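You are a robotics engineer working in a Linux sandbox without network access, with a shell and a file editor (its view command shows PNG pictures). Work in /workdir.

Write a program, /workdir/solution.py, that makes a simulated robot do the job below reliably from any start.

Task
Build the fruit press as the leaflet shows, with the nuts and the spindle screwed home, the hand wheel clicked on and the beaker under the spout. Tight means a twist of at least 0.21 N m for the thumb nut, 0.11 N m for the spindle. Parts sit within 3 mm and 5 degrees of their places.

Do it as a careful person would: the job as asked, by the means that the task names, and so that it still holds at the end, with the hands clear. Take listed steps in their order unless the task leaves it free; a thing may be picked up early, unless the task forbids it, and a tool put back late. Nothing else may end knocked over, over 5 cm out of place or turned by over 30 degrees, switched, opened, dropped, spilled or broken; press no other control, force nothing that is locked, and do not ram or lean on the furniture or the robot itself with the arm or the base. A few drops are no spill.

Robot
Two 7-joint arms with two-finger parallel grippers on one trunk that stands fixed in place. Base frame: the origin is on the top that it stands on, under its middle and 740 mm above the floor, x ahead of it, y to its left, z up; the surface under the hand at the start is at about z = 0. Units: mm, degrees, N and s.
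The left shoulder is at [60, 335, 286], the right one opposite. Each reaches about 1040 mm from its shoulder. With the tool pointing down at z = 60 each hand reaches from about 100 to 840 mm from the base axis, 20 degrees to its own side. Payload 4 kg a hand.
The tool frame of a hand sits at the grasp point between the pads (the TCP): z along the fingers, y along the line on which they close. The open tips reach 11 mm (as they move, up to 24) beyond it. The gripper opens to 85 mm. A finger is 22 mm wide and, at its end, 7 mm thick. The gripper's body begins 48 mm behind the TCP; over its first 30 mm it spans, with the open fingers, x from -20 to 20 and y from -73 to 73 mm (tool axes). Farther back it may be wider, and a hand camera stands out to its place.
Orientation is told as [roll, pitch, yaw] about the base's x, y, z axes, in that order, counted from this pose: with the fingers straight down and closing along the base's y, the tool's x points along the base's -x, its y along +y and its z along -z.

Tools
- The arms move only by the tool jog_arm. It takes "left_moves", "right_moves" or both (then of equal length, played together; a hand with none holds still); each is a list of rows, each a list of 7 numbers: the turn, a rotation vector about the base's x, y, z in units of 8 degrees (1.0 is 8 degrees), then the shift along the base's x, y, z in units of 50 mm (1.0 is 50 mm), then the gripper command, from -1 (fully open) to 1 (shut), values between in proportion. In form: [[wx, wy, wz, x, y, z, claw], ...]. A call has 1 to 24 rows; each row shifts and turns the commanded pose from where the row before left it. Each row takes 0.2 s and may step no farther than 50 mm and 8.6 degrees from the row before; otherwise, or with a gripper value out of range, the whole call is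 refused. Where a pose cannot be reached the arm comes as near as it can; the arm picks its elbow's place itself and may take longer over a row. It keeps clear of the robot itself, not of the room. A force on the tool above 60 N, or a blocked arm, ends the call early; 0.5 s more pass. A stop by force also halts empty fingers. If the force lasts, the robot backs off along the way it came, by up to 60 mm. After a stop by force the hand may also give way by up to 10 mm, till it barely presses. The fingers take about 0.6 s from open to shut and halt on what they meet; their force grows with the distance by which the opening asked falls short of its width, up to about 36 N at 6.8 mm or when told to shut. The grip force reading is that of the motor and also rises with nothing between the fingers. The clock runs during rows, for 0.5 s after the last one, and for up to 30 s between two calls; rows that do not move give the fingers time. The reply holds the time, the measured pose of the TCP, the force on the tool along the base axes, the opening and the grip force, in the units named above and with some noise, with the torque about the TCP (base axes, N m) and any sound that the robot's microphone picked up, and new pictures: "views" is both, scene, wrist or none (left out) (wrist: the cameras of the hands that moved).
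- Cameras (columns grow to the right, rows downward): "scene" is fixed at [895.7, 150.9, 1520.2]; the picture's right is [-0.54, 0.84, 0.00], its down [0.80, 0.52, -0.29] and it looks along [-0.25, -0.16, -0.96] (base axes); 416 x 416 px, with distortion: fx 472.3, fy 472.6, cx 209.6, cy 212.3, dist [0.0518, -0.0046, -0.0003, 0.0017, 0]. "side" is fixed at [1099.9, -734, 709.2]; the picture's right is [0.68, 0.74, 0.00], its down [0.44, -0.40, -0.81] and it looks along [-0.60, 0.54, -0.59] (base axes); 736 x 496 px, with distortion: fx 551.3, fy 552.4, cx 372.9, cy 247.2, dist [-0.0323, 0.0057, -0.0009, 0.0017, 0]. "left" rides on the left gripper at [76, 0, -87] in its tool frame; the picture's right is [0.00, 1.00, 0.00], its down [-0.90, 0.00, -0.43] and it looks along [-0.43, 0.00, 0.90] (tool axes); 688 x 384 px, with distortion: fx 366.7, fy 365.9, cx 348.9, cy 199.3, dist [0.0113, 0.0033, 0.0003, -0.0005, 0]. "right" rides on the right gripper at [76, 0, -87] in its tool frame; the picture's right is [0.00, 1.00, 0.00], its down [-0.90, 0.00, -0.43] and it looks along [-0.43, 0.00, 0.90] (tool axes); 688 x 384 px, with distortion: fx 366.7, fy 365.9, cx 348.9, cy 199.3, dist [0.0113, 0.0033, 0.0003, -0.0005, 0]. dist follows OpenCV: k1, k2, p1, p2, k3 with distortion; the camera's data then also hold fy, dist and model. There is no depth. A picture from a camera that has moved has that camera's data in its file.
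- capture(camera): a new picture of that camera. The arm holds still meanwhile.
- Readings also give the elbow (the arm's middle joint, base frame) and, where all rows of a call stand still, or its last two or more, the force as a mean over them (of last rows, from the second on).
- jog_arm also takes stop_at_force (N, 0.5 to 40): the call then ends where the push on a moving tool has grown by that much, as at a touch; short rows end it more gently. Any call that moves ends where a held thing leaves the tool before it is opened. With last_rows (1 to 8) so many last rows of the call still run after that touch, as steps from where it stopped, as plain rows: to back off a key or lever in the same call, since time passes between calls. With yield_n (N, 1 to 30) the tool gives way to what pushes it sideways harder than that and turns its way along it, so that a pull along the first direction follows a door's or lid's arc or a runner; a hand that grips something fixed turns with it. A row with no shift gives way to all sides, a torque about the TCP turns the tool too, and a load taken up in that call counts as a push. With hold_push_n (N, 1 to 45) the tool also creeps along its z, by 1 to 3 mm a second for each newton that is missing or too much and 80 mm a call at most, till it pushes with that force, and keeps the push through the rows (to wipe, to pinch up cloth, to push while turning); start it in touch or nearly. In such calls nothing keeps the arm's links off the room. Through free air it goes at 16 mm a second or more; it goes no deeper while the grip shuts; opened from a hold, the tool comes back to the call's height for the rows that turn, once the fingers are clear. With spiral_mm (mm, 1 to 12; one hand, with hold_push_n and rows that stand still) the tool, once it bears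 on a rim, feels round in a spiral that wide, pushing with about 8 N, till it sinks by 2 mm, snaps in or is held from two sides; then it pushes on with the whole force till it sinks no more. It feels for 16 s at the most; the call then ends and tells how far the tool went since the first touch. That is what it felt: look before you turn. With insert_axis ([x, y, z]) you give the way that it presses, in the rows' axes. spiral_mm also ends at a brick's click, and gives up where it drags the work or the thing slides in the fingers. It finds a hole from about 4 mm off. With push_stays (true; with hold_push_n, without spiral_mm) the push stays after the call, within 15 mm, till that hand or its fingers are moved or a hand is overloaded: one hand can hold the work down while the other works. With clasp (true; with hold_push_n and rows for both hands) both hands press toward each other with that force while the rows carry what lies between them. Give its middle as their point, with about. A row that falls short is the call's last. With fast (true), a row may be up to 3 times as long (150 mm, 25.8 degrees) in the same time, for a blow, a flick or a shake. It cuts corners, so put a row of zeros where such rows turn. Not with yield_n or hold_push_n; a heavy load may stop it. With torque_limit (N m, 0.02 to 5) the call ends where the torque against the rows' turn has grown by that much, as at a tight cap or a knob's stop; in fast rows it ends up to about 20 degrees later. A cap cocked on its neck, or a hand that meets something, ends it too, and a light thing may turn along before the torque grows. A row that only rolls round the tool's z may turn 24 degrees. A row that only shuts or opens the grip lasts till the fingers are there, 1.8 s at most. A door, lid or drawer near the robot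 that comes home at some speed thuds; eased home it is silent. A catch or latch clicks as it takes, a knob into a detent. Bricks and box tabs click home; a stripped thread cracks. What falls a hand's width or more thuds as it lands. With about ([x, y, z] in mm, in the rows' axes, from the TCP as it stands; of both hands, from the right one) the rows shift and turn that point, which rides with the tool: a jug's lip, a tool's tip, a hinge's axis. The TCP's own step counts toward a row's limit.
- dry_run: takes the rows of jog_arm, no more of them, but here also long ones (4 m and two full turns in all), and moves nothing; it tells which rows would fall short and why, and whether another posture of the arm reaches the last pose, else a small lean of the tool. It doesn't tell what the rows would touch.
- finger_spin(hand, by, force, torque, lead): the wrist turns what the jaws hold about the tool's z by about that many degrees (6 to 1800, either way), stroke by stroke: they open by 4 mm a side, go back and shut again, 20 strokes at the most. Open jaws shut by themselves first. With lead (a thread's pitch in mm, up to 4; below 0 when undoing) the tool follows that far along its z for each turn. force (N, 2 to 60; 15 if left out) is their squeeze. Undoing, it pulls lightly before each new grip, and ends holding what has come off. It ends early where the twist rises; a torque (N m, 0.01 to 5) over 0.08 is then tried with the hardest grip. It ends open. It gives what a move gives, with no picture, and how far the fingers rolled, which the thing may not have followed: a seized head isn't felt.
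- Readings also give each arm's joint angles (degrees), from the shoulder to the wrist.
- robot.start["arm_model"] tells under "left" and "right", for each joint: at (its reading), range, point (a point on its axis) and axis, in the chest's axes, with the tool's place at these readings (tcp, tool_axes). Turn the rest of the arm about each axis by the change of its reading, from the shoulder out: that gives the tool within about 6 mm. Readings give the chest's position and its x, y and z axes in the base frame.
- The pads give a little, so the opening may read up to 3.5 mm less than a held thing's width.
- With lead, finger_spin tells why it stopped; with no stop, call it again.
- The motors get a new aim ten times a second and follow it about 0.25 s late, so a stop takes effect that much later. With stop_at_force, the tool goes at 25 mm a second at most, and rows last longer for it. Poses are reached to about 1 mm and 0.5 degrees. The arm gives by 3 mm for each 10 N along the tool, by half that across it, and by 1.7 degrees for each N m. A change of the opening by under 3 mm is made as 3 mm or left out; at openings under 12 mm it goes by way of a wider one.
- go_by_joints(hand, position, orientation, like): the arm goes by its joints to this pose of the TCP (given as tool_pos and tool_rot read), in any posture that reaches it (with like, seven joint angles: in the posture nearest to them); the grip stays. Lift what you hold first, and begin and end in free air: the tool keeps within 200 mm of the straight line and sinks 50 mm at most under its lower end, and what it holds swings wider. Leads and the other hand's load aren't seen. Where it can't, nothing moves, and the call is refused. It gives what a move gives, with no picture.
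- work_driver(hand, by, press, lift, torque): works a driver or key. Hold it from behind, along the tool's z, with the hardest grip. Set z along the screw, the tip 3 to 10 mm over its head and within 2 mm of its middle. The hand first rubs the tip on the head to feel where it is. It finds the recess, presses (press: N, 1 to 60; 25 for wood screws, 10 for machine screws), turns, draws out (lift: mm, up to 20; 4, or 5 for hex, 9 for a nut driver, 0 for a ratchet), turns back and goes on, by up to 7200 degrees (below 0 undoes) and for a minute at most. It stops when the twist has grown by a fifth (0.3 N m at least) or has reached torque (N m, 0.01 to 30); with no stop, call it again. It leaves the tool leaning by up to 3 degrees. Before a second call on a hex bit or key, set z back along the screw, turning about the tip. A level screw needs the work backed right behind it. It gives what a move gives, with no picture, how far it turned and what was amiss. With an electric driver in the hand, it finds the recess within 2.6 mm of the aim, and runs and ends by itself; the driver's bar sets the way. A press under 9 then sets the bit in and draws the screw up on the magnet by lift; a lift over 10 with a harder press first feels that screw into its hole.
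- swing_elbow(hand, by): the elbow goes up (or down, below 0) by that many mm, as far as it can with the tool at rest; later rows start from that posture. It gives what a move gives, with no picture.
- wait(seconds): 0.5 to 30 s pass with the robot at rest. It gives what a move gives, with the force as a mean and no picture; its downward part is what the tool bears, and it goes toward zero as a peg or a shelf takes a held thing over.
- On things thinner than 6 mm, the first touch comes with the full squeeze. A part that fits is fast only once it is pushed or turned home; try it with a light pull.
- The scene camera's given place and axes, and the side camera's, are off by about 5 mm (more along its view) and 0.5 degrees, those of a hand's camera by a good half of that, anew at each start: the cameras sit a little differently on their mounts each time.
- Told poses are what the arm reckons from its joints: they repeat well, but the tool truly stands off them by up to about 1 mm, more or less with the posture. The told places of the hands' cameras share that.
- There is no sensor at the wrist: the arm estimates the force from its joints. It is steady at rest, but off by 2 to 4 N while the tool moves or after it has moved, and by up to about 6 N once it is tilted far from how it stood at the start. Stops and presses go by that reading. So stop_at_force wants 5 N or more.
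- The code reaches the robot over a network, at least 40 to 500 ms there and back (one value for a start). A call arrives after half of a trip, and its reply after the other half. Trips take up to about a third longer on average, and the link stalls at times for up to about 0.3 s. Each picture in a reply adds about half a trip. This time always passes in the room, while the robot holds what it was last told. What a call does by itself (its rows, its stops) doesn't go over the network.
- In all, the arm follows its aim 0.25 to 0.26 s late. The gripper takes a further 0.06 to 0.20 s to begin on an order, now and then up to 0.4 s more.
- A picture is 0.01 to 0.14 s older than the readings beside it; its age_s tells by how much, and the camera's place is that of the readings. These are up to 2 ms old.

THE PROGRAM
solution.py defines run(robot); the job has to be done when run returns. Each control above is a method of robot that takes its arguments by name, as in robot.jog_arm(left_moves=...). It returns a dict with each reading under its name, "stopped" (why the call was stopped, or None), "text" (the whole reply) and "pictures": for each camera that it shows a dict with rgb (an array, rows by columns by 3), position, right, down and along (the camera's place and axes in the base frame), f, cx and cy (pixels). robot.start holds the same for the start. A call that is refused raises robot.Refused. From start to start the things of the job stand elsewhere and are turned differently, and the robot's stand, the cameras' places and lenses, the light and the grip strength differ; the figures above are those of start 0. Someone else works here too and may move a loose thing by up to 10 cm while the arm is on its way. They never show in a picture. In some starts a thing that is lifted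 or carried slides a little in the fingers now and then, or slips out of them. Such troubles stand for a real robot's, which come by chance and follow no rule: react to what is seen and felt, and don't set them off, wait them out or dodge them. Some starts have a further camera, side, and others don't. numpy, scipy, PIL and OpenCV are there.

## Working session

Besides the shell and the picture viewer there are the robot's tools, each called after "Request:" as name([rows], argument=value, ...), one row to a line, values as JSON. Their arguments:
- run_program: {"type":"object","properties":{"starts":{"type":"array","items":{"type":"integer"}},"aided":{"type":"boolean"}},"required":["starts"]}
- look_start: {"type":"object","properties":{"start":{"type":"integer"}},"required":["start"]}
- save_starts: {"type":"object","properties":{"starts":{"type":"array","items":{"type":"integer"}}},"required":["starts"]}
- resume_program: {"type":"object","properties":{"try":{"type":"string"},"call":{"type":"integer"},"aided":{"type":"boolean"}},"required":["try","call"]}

Start 0 reads:
time_s: 0.0
left_tool_pos: [442.6, 122.6, 280.6]
left_tool_rot: [0.0, 0.1, -0.1]
left_contact_force: [0.0, 0.0, 0.0]
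left_wrist_torque: [0.0, 0.0, 0.0]
left_grip_width: 85.3
left_grasp_force: 0.1
left_joint angles: [1.5, 23.5, -39.3, 87.7, 15.1, 74.4, 137.5]
left_elbow: [223.9, 332.9, 673.1]
right_tool_pos: [480.6, -253.6, 297.7]
right_tool_rot: [0.0, 0.0, 0.0]
right_contact_force: [0.0, 0.0, 0.0]
right_wrist_torque: [0.0, 0.0, 0.0]
right_grip_width: 85.3
right_grasp_force: 0.1
right_joint angles: [-31.3, 31.4, -68.0, 86.3, 29.2, 82.0, 142.2]
right_elbow: [238.1, -448.9, 648.0]
chest position: [0.1, 0.0, 285.7]
chest axes: [[1.0, 0.0, 0.0], [0.0, 1.0, 0.0], [0.0, 0.0, 1.0]]
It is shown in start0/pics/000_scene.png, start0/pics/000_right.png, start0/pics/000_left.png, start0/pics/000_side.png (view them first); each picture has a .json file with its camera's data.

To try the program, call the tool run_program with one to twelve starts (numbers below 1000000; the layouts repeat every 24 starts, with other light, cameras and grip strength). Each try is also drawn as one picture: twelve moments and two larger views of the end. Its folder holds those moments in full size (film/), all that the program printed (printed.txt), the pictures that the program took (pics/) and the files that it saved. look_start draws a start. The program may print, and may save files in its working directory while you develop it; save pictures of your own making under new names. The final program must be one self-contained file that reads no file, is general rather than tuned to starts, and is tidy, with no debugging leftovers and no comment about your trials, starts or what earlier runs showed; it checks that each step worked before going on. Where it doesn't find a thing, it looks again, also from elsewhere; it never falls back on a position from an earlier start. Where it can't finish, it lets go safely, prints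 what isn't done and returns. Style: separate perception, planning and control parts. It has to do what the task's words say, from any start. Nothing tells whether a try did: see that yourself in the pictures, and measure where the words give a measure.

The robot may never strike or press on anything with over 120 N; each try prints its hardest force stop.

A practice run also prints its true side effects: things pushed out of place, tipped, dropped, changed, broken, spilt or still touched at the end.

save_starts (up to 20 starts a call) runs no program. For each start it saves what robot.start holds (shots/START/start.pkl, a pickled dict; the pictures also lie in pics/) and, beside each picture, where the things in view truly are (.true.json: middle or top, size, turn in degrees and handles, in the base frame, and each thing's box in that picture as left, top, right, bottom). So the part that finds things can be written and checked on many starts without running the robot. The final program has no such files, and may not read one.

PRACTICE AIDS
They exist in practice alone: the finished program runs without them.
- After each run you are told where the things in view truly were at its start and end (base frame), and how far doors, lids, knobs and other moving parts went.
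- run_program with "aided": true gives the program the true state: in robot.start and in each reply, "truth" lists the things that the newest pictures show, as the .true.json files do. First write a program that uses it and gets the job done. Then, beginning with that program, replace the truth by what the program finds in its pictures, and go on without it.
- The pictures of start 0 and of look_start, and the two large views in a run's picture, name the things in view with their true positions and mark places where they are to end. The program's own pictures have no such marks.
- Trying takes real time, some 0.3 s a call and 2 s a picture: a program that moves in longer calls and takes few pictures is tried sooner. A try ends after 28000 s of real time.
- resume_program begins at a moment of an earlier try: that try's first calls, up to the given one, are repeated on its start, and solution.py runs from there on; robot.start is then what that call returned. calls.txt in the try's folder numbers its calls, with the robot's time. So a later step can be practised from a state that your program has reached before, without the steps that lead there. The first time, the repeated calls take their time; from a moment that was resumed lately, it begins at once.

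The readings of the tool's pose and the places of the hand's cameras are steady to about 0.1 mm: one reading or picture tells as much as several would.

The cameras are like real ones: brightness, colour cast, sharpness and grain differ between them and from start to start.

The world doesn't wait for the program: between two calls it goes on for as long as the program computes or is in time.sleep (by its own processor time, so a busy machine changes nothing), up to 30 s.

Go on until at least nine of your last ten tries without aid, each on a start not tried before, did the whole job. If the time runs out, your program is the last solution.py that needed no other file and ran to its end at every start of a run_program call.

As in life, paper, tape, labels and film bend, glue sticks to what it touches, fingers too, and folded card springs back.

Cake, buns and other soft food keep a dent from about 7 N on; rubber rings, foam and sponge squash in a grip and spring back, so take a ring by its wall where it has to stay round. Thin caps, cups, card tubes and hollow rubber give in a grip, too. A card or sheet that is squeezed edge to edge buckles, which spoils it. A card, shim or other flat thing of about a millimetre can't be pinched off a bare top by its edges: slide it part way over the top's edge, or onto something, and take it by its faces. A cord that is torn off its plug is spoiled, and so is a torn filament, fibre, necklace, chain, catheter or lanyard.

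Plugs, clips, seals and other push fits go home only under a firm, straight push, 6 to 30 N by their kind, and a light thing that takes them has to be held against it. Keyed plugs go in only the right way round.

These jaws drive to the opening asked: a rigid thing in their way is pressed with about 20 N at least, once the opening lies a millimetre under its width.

```bash
cd /workdir; ls -laR . | head -60; nproc; free -g; python3 -c "import numpy, scipy, cv2, PIL; print(numpy.__version__, scipy.__version__, cv2.__version__, PIL.__version__)"; python3 --version
```

```text
.:
total 16
drwxr-xr-x  4 agent agent 4096 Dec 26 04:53 .
drwxr-xr-x 22 root  root  4096 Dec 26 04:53 ..
drwxr-xr-x  2 agent agent 4096 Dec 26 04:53 pics
drwxr-xr-x  3 agent agent 4096 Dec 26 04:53 start0

./pics:
total 8
drwxr-xr-x 2 agent agent 4096 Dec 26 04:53 .
drwxr-xr-x 4 agent agent 4096 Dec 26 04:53 ..

./start0:
total 12
drwxr-xr-x 3 agent agent 4096 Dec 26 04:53 .
drwxr-xr-x 4 agent agent 4096 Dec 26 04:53 ..
drwxr-xr-x 2 agent agent 4096 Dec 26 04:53 pics

./start0/pics:
total 1640
drwxr-xr-x 2 agent agent   4096 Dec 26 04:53 .
drwxr-xr-x 3 agent agent   4096 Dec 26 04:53 ..
-rw-r--r-- 1 agent agent    270 Jan  1  1970 000_left.json
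-rw-r--r-- 1 agent agent 410508 Jan  1  1970 000_left.png
-rw-r--r-- 1 agent agent    272 Jan  1  1970 000_right.json
-rw-r--r-- 1 agent agent 413513 Jan  1  1970 000_right.png
-rw-r--r-- 1 agent agent    274 Jan  1  1970 000_scene.json
-rw-r--r-- 1 agent agent 253414 Jan  1  1970 000_scene.png
-rw-r--r-- 1 agent agent    274 Jan  1  1970 000_side.json
-rw-r--r-- 1 agent agent 572190 Jan  1  1970 000_side.png
2
               total        used        free      shared  buff/cache   available
Mem:               3           0           3           0           0           3
Swap:              0           0           0
2.3.5 1.16.1 4.12.0 12.3.0
Python 3.13.15
```

View /workdir/start0/pics/000_scene.png

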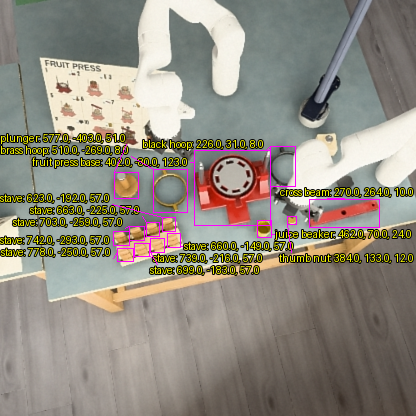

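View /workdir/start0/pics/000_side.png

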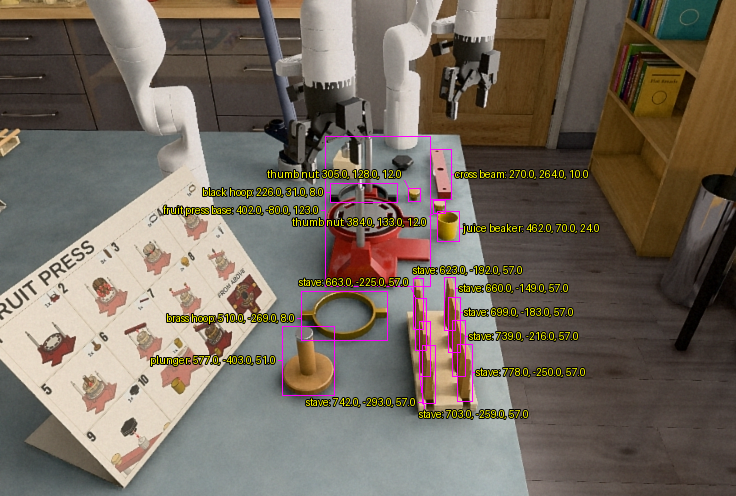

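View /workdir/start0/pics/000_left.png

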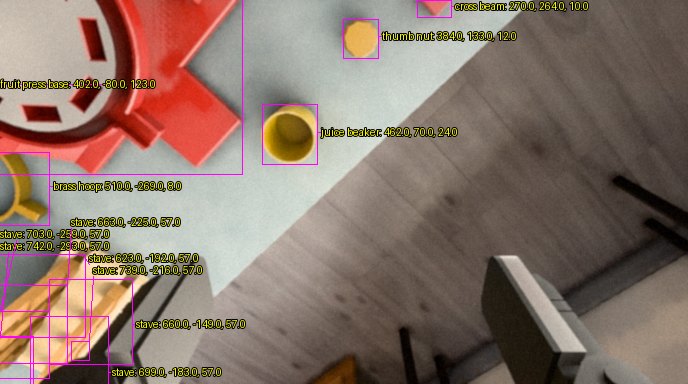

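View /workdir/start0/pics/000_right.png

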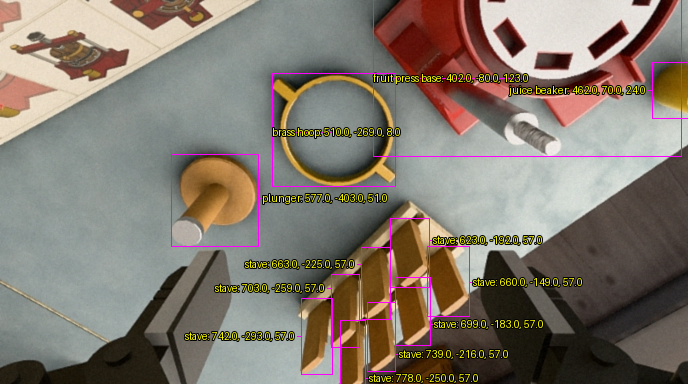

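Request:
save_starts(starts=[0,1,2,3,4,5,6,7,8,9,10,11,12,13,14,15,16,17,18,19])

```text
shots/0: start.pkl, pics/000_scene.true.json, pics/000_right.true.json, pics/000_left.true.json, pics/000_side.true.json
shots/1: start.pkl, pics/000_scene.true.json, pics/000_right.true.json, pics/000_left.true.json, pics/000_side.true.json
shots/2: start.pkl, pics/000_scene.true.json, pics/000_right.true.json, pics/000_left.true.json, pics/000_side.true.json
shots/3: start.pkl, pics/000_scene.true.json, pics/000_right.true.json, pics/000_left.true.json, pics/000_side.true.json
shots/4: start.pkl, pics/000_scene.true.json, pics/000_right.true.json, pics/000_left.true.json, pics/000_side.true.json
shots/5: start.pkl, pics/000_scene.true.json, pics/000_right.true.json, pics/000_left.true.json, pics/000_side.true.json
shots/6: start.pkl, pics/000_scene.true.json, pics/000_right.true.json, pics/000_left.true.json, pics/000_side.true.json
shots/7: start.pkl, pics/000_scene.true.json, pics/000_right.true.json, pics/000_left.true.json, pics/000_side.true.json
shots/8: start.pkl, pics/000_scene.true.json, pics/000_right.true.json, pics/000_left.true.json, pics/000_side.true.json
shots/9: start.pkl, pics/000_scene.true.json, pics/000_right.true.json, pics/000_left.true.json, pics/000_side.true.json
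shots/10: start.pkl, pics/000_scene.true.json, pics/000_right.true.json, pics/000_left.true.json, pics/000_side.true.json
shots/11: start.pkl, pics/000_scene.true.json, pics/000_right.true.json, pics/000_left.true.json, pics/000_side.true.json
shots/12: start.pkl, pics/000_scene.true.json, pics/000_right.true.json, pics/000_left.true.json, pics/000_side.true.json
shots/13: start.pkl, pics/000_scene.true.json, pics/000_right.true.json, pics/000_left.true.json, pics/000_side.true.json
shots/14: start.pkl, pics/000_scene.true.json, pics/000_right.true.json, pics/000_left.true.json, pics/000_side.true.json
shots/15: start.pkl, pics/000_scene.true.json, pics/000_right.true.json, pics/000_left.true.json, pics/000_side.true.json
shots/16: start.pkl, pics/000_scene.true.json, pics/000_right.true.json, pics/000_left.true.json, pics/000_side.true.json
shots/17: start.pkl, pics/000_scene.true.json, pics/000_right.true.json, pics/000_left.true.json, pics/000_side.true.json
shots/18: start.pkl, pics/000_scene.true.json, pics/000_right.true.json, pics/000_left.true.json, pics/000_side.true.json
shots/19: start.pkl, pics/000_scene.true.json, pics/000_right.true.json, pics/000_left.true.json, pics/000_side.true.json
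```

```bash
cd /workdir; cat start0/pics/*.json; ls -R shots | head -40
```

```text
{"position": [365.7, 123.0, 366.4], "right": [0.001, 1.0, -0.0007], "down": [0.9035, -0.0006, 0.4286], "along": [0.4286, -0.001, -0.9035], "f": 366.7, "cx": 348.9, "cy": 199.3, "fy": 365.9, "dist": [0.0113, 0.0033, 0.0003, -0.0005, 0], "model": "radial", "age_s": 0.134}{"position": [404.2, -253.6, 383.8], "right": [-0.0002, 1.0, -0.0003], "down": [0.9025, 0.0003, 0.4306], "along": [0.4306, -0.0001, -0.9025], "f": 366.7, "cx": 348.9, "cy": 199.3, "fy": 365.9, "dist": [0.0113, 0.0033, 0.0003, -0.0005, 0], "model": "radial", "age_s": 0.12}{"position": [895.7, 150.9, 1520.2], "right": [-0.5412, 0.8409, 0.0], "down": [0.8043, 0.5177, -0.2919], "along": [-0.2454, -0.158, -0.9565], "f": 472.3, "cx": 209.6, "cy": 212.3, "fy": 472.6, "dist": [0.0518, -0.0046, -0.0003, 0.0017, 0], "model": "radial", "age_s": 0.113}{"position": [1099.9, -734.0, 709.2], "right": [0.6752, 0.7376, 0.0], "down": [0.4356, -0.3987, -0.807], "along": [-0.5953, 0.5449, -0.5905], "f": 551.3, "cx": 372.9, "cy": 247.2, "fy": 552.4, "dist": [-0.0323, 0.0057, -0.0009, 0.0017, 0], "model": "radial", "age_s": 0.113}shots:
0
1
10
11
12
13
14
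15
16
17
18
19
2
3
4
5
6
7
8
9

shots/0:
pics
start.pkl

shots/0/pics:
000_left.json
000_left.png
000_left.true.json
000_right.json
000_right.png
000_right.true.json
000_scene.json
000_scene.png
000_scene.true.json
000_side.json
000_side.png
000_side.true.json
```

```bash
cd /workdir; cat shots/0/pics/000_scene.true.json; echo; cat shots/0/pics/000_side.true.json | head -c 1500; echo; python3 -c "
import pickle
s=pickle.load(open('shots/0/start.pkl','rb'))
for k,v in s.items():
    if k=='pictures':
        for c,p in v.items(): print(c,{a:(b if a!='rgb' else b.shape) for a,b in p.items()})
    else: print(k,':',v)
"
```

```text
{"time_s": 0.0, "things": [{"name": "fruit press base", "centre": [402.0, -80.0, 123.0], "size": [240.0, 217.0, 245.0], "yaw": 133.0, "tilt": 0, "foot_top_z": [0.0, 245.0], "box": [194, 150, 270, 225]}, {"name": "stave", "centre": [778.0, -250.0, 57.0], "size": [32.0, 16.0, 102.0], "yaw": -40.0, "tilt": 0, "foot_top_z": [6.0, 108.0], "box": [117, 248, 133, 261]}, {"name": "stave", "centre": [739.0, -216.0, 57.0], "size": [32.0, 16.0, 102.0], "yaw": -40.0, "tilt": 0, "foot_top_z": [6.0, 108.0], "box": [134, 243, 149, 256]}, {"name": "stave", "centre": [699.0, -183.0, 57.0], "size": [32.0, 16.0, 102.0], "yaw": -40.0, "tilt": 0, "foot_top_z": [6.0, 108.0], "box": [150, 238, 164, 252]}, {"name": "stave", "centre": [660.0, -149.0, 57.0], "size": [32.0, 16.0, 102.0], "yaw": -40.0, "tilt": 0, "foot_top_z": [6.0, 108.0], "box": [167, 233, 180, 247]}, {"name": "stave", "centre": [742.0, -293.0, 57.0], "size": [32.0, 16.0, 102.0], "yaw": -40.0, "tilt": 0, "foot_top_z": [6.0, 108.0], "box": [113, 231, 129, 245]}, {"name": "stave", "centre": [703.0, -259.0, 57.0], "size": [32.0, 16.0, 102.0], "yaw": -40.0, "tilt": 0, "foot_top_z": [6.0, 108.0], "box": [129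, 226, 144, 240]}, {"name": "stave", "centre": [663.0, -225.0, 57.0], "size": [32.0, 16.0, 102.0], "yaw": -40.0, "tilt": 0, "foot_top_z": [6.0, 108.0], "box": [146, 222, 159, 236]}, {"name": "stave", "centre": [623.0, -192.0, 57.0], "size": [32.0, 16.0, 102.0], "yaw": -40.0, "tilt": 0, "foot_top_z": [6.0, 108.0], "box": [162, 217, 175, 231]}, {"name": "black hoop", "centre": [226.0, 31.0, 8.0], "size": [122.0, 164.0, 16.0], "yaw": 137.0, "tilt": 0, "foot_top_z": [0.0, 16.0], "box": [270, 146, 295, 186]}, {"name": "brass hoop", "centre": [510.0, -269.0, 8.0], "size": [116.0, 158.0, 16.0], "yaw": 140.0, "tilt": 0, "foot_top_z": [0.0, 16.0], "box": [153, 169, 187, 212]}, {"name": "plunger", "centre": [577.0, -403.0, 51.0], "size": [83.0, 83.0, 102.0], "yaw": 159.0, "tilt": 0, "foot_top_z": [0.0, 102.0], "box": [114, 172, 138, 198]}, {"name": "cross beam", "centre": [270.0, 264.0, 10.0], "size": [234.0, 32.0, 20.0], "yaw": 137.0, "tilt": 0, "foot_top_z": [0.0, 20.0], "box": [309, 199, 379, 227]}, {"name": "juice beaker", "centre": [462.0, 70.0, 24.0], "size": [47.0, 45.0, 48.0], "yaw": 139.0, "tilt": 0, "foot_top_z": [0.0, 48.0], "box": [257, 220, 271, 237]}, {"name": "thumb nut", "centre": [384.0, 133.0, 12.0], "size": [30.0, 30.0, 24.0], "yaw": 119.0, "tilt": 0, "foot_top_z": [0.0, 24.0], "box": [287, 216, 296, 224]}, {"name": "thumb nut", "centre": [305.0, 128.0, 12.0], "size": [30.0, 30.0, 24.0], "yaw": 123.0, "tilt": 0, "foot_top_z": [0.0, 24.0]}]}
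{"time_s": 0.0, "things": [{"name": "fruit press base", "centre": [402.0, -80.0, 123.0], "size": [240.0, 217.0, 245.0], "yaw": 133.0, "tilt": 0, "foot_top_z": [0.0, 245.0], "box": [325, 136, 430, 286]}, {"name": "stave", "centre": [778.0, -250.0, 57.0], "size": [32.0, 16.0, 102.0], "yaw": -40.0, "tilt": 0, "foot_top_z": [6.0, 108.0], "box": [457, 344, 472, 401]}, {"name": "stave", "centre": [739.0, -216.0, 57.0], "size": [32.0, 16.0, 102.0], "yaw": -40.0, "tilt": 0, "foot_top_z": [6.0, 108.0], "box": [452, 320, 465, 376]}, {"name": "stave", "centre": [699.0, -183.0, 57.0], "size": [32.0, 16.0, 102.0], "yaw": -40.0, "tilt": 0, "foot_top_z": [6.0, 108.0], "box": [448, 297, 460, 352]}, {"name": "stave", "centre": [660.0, -149.0, 57.0], "size": [32.0, 16.0, 102.0], "yaw": -40.0, "tilt": 0, "foot_top_z": [6.0, 108.0], "box": [444, 277, 455, 330]}, {"name": "stave", "centre": [742.0, -293.0, 57.0], "size": [32.0, 16.0, 102.0], "yaw": -40.0, "tilt": 0, "foot_top_z": [6.0, 108.0], "box": [422, 345, 435, 403]}, {"name": "stave", "centre": [703.0, -259.0, 57.0], "size": [32.0, 16.0, 102.0], "yaw": -40.0, "tilt": 0, "foot_top_z": [6.0, 108.0], "box": [419, 321, 430, 376]}, {"name": "stave", "centre": [663.0, -225.0, 57.0], "size": [32.0, 16.0, 102.0], "yaw": -40.0, "tilt": 0, "foot_top_z": [6.0, 108.0], "box": [415, 298, 426, 350]}, {"name": "stave", "centre": [623.0, -192.0, 57.0], "size": [32.0, 16.0, 102.0], "yaw": -40.0, "tilt": 0, "foot_top_z": [6.0, 108.0], "box": [413, 278, 423, 
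stopped : None
text : time_s: 0.0
left_tool_pos: [442.6, 122.6, 280.6]
left_tool_rot: [0.0, 0.1, -0.1]
left_contact_force: [0.0, 0.0, 0.0]
left_wrist_torque: [0.0, 0.0, 0.0]
left_grip_width: 85.3
left_grasp_force: 0.1
left_joint angles: [1.5, 23.5, -39.3, 87.7, 15.1, 74.4, 137.5]
left_elbow: [223.9, 332.9, 673.1]
right_tool_pos: [480.6, -253.6, 297.7]
right_tool_rot: [0.0, 0.0, 0.0]
right_contact_force: [0.0, 0.0, 0.0]
right_wrist_torque: [0.0, 0.0, 0.0]
right_grip_width: 85.3
right_grasp_force: 0.1
right_joint angles: [-31.3, 31.4, -68.0, 86.3, 29.2, 82.0, 142.2]
right_elbow: [238.1, -448.9, 648.0]
chest position: [0.1, 0.0, 285.7]
chest axes: [[1.0, 0.0, 0.0], [0.0, 1.0, 0.0], [0.0, 0.0, 1.0]]
time_s : 0.0
left_tool_pos : [442.6, 122.6, 280.6]
left_tool_rot : [0.0, 0.1, -0.1]
left_contact_force : [0.0, 0.0, 0.0]
left_wrist_torque : [0.0, 0.0, 0.0]
left_grip_width : 85.3
left_grasp_force : 0.1
left_joint angles : [1.5, 23.5, -39.3, 87.7, 15.1, 74.4, 137.5]
left_elbow : [223.9, 332.9, 673.1]
right_tool_pos : [480.6, -253.6, 297.7]
right_tool_rot : [0.0, 0.0, 0.0]
right_contact_force : [0.0, 0.0, 0.0]
right_wrist_torque : [0.0, 0.0, 0.0]
right_grip_width : 85.3
right_grasp_force : 0.1
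right_joint angles : [-31.3, 31.4, -68.0, 86.3, 29.2, 82.0, 142.2]
right_elbow : [238.1, -448.9, 648.0]
chest position : [0.1, 0.0, 285.7]
chest axes : [[1.0, 0.0, 0.0], [0.0, 1.0, 0.0], [0.0, 0.0, 1.0]]
scene {'position': array([ 895.7,  150.9, 1520.2]), 'right': array([-0.5412,  0.8409,  0.    ]), 'down': array([ 0.8043,  0.5177, -0.2919]), 'along': array([-0.2454, -0.158 , -0.9565]), 'f': 472.3, 'cx': 209.6, 'cy': 212.3, 'fy': 472.6, 'dist': array([ 0.0518, -0.0046, -0.0003,  0.0017,  0.    ]), 'model': 'radial', 'age_s': 0.113, 'rgb': (416, 416, 3)}
right {'position': array([ 404.2, -253.6,  383.8]), 'right': array([-2.e-04,  1.e+00, -3.e-04]), 'down': array([9.025e-01, 3.000e-04, 4.306e-01]), 'along': array([ 4.306e-01, -1.000e-04, -9.025e-01]), 'f': 366.7, 'cx': 348.9, 'cy': 199.3, 'fy': 365.9, 'dist': array([ 0.0113,  0.0033,  0.0003, -0.0005,  0.    ]), 'model': 'radial', 'age_s': 0.12, 'rgb': (384, 688, 3)}
left {'position': array([365.7, 123. , 366.4]), 'right': array([ 1.e-03,  1.e+00, -7.e-04]), 'down': array([ 9.035e-01, -6.000e-04,  4.286e-01]), 'along': array([ 0.4286, -0.001 , -0.9035]), 'f': 366.7, 'cx': 348.9, 'cy': 199.3, 'fy': 365.9, 'dist': array([ 0.0113,  0.0033,  0.0003, -0.0005,  0.    ]), 'model': 'radial', 'age_s': 0.134, 'rgb': (384, 688, 3)}
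side {'position': array([1099.9, -734. ,  709.2]), 'right': array([0.6752, 0.7376, 0.    ]), 'down': array([ 0.4356, -0.3987, -0.807 ]), 'along': array([-0.5953,  0.5449, -0.5905]), 'f': 551.3, 'cx': 372.9, 'cy': 247.2, 'fy': 552.4, 'dist': array([-0.0323,  0.0057, -0.0009,  0.0017,  0.    ]), 'model': 'radial', 'age_s': 0.113, 'rgb': (496, 736, 3)}
arm_model : {'left': {'at': [1.48, 23.5, -39.3, 87.65, 15.13, 74.36, 137.51], 'range': [[-175.0, 175.0], [-126.0, 126.0], [-175.0, 175.0], [2.0, 145.0], [-175.0, 175.0], [-117.0, 117.0], [-175.0, 175.0]], 'point': [[60.0, 330.0, -128.3], [60.1, 335.4, 0.0], [144.2, 339.6, 193.0], [224.2, 332.6, 387.5], [368.1, 192.0, 332.7], [443.1, 122.8, 304.0], [442.6, 122.7, 136.5]], 'axis': [[0.0, 0.0, -1.0], [0.0259, 0.9997, 0.0], [0.3986, -0.0103, 0.9171], [0.6006, 0.7586, -0.2526], [0.7088, -0.6514, -0.2708], [0.6764, 0.7366, -0.0014], [-0.0018, -0.0002, -1.0]], 'slides': [False, False, False, False, False, False, False], 'tcp': [442.4, 122.6, -5.5], 'tool_axes': [[-1.0, 0.0013, 0.0018], [0.0013, 1.0, -0.0002], [-0.0018, -0.0002, -1.0]]}, 'right': {'at': [-31.33, 31.37, -68.03, 86.32, 29.19, 81.95, 142.16], 'range': [[-175.0, 175.0], [-126.0, 126.0], [-175.0, 175.0], [2.0, 145.0], [-175.0, 175.0], [-117.0, 117.0], [-175.0, 175.0]], 'point': [[60.0, -330.0, -128.3], [57.2, -334.6, 0.0], [147.4, -397.0, 179.7], [237.9, -449.3, 362.4], [397.9, -318.0, 336.3], [480.6, -253.6, 321.6], [480.6, -253.4, 154.1]], 'axis': [[0.0, 0.0, 1.0], [0.52, 0.8541, 0.0], [-0.4447, 0.2707, -0.8538], [-0.4818, 0.7313, 0.4828], [-0.7821, -0.6074, 0.1396], [-0.6134, 0.7898, -0.0001], [-0.0004, -0.0002, 1.0]], 'slides': [False, False, False, False, False, False, False], 'tcp': [480.6, -253.4, 12.1], 'tool_axes': [[-1.0, 0.0001, -0.0004], [0.0001, 1.0, 0.0002],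 [0.0004, 0.0002, -1.0]]}}
```

Request:
save_starts(starts=[20,21,22,23])

```text
shots/20: start.pkl, pics/000_scene.true.json, pics/000_right.true.json, pics/000_left.true.json, pics/000_side.true.json
shots/21: start.pkl, pics/000_scene.true.json, pics/000_right.true.json, pics/000_left.true.json, pics/000_side.true.json
shots/22: start.pkl, pics/000_scene.true.json, pics/000_right.true.json, pics/000_left.true.json, pics/000_side.true.json
shots/23: start.pkl, pics/000_scene.true.json, pics/000_right.true.json, pics/000_left.true.json, pics/000_side.true.json
```

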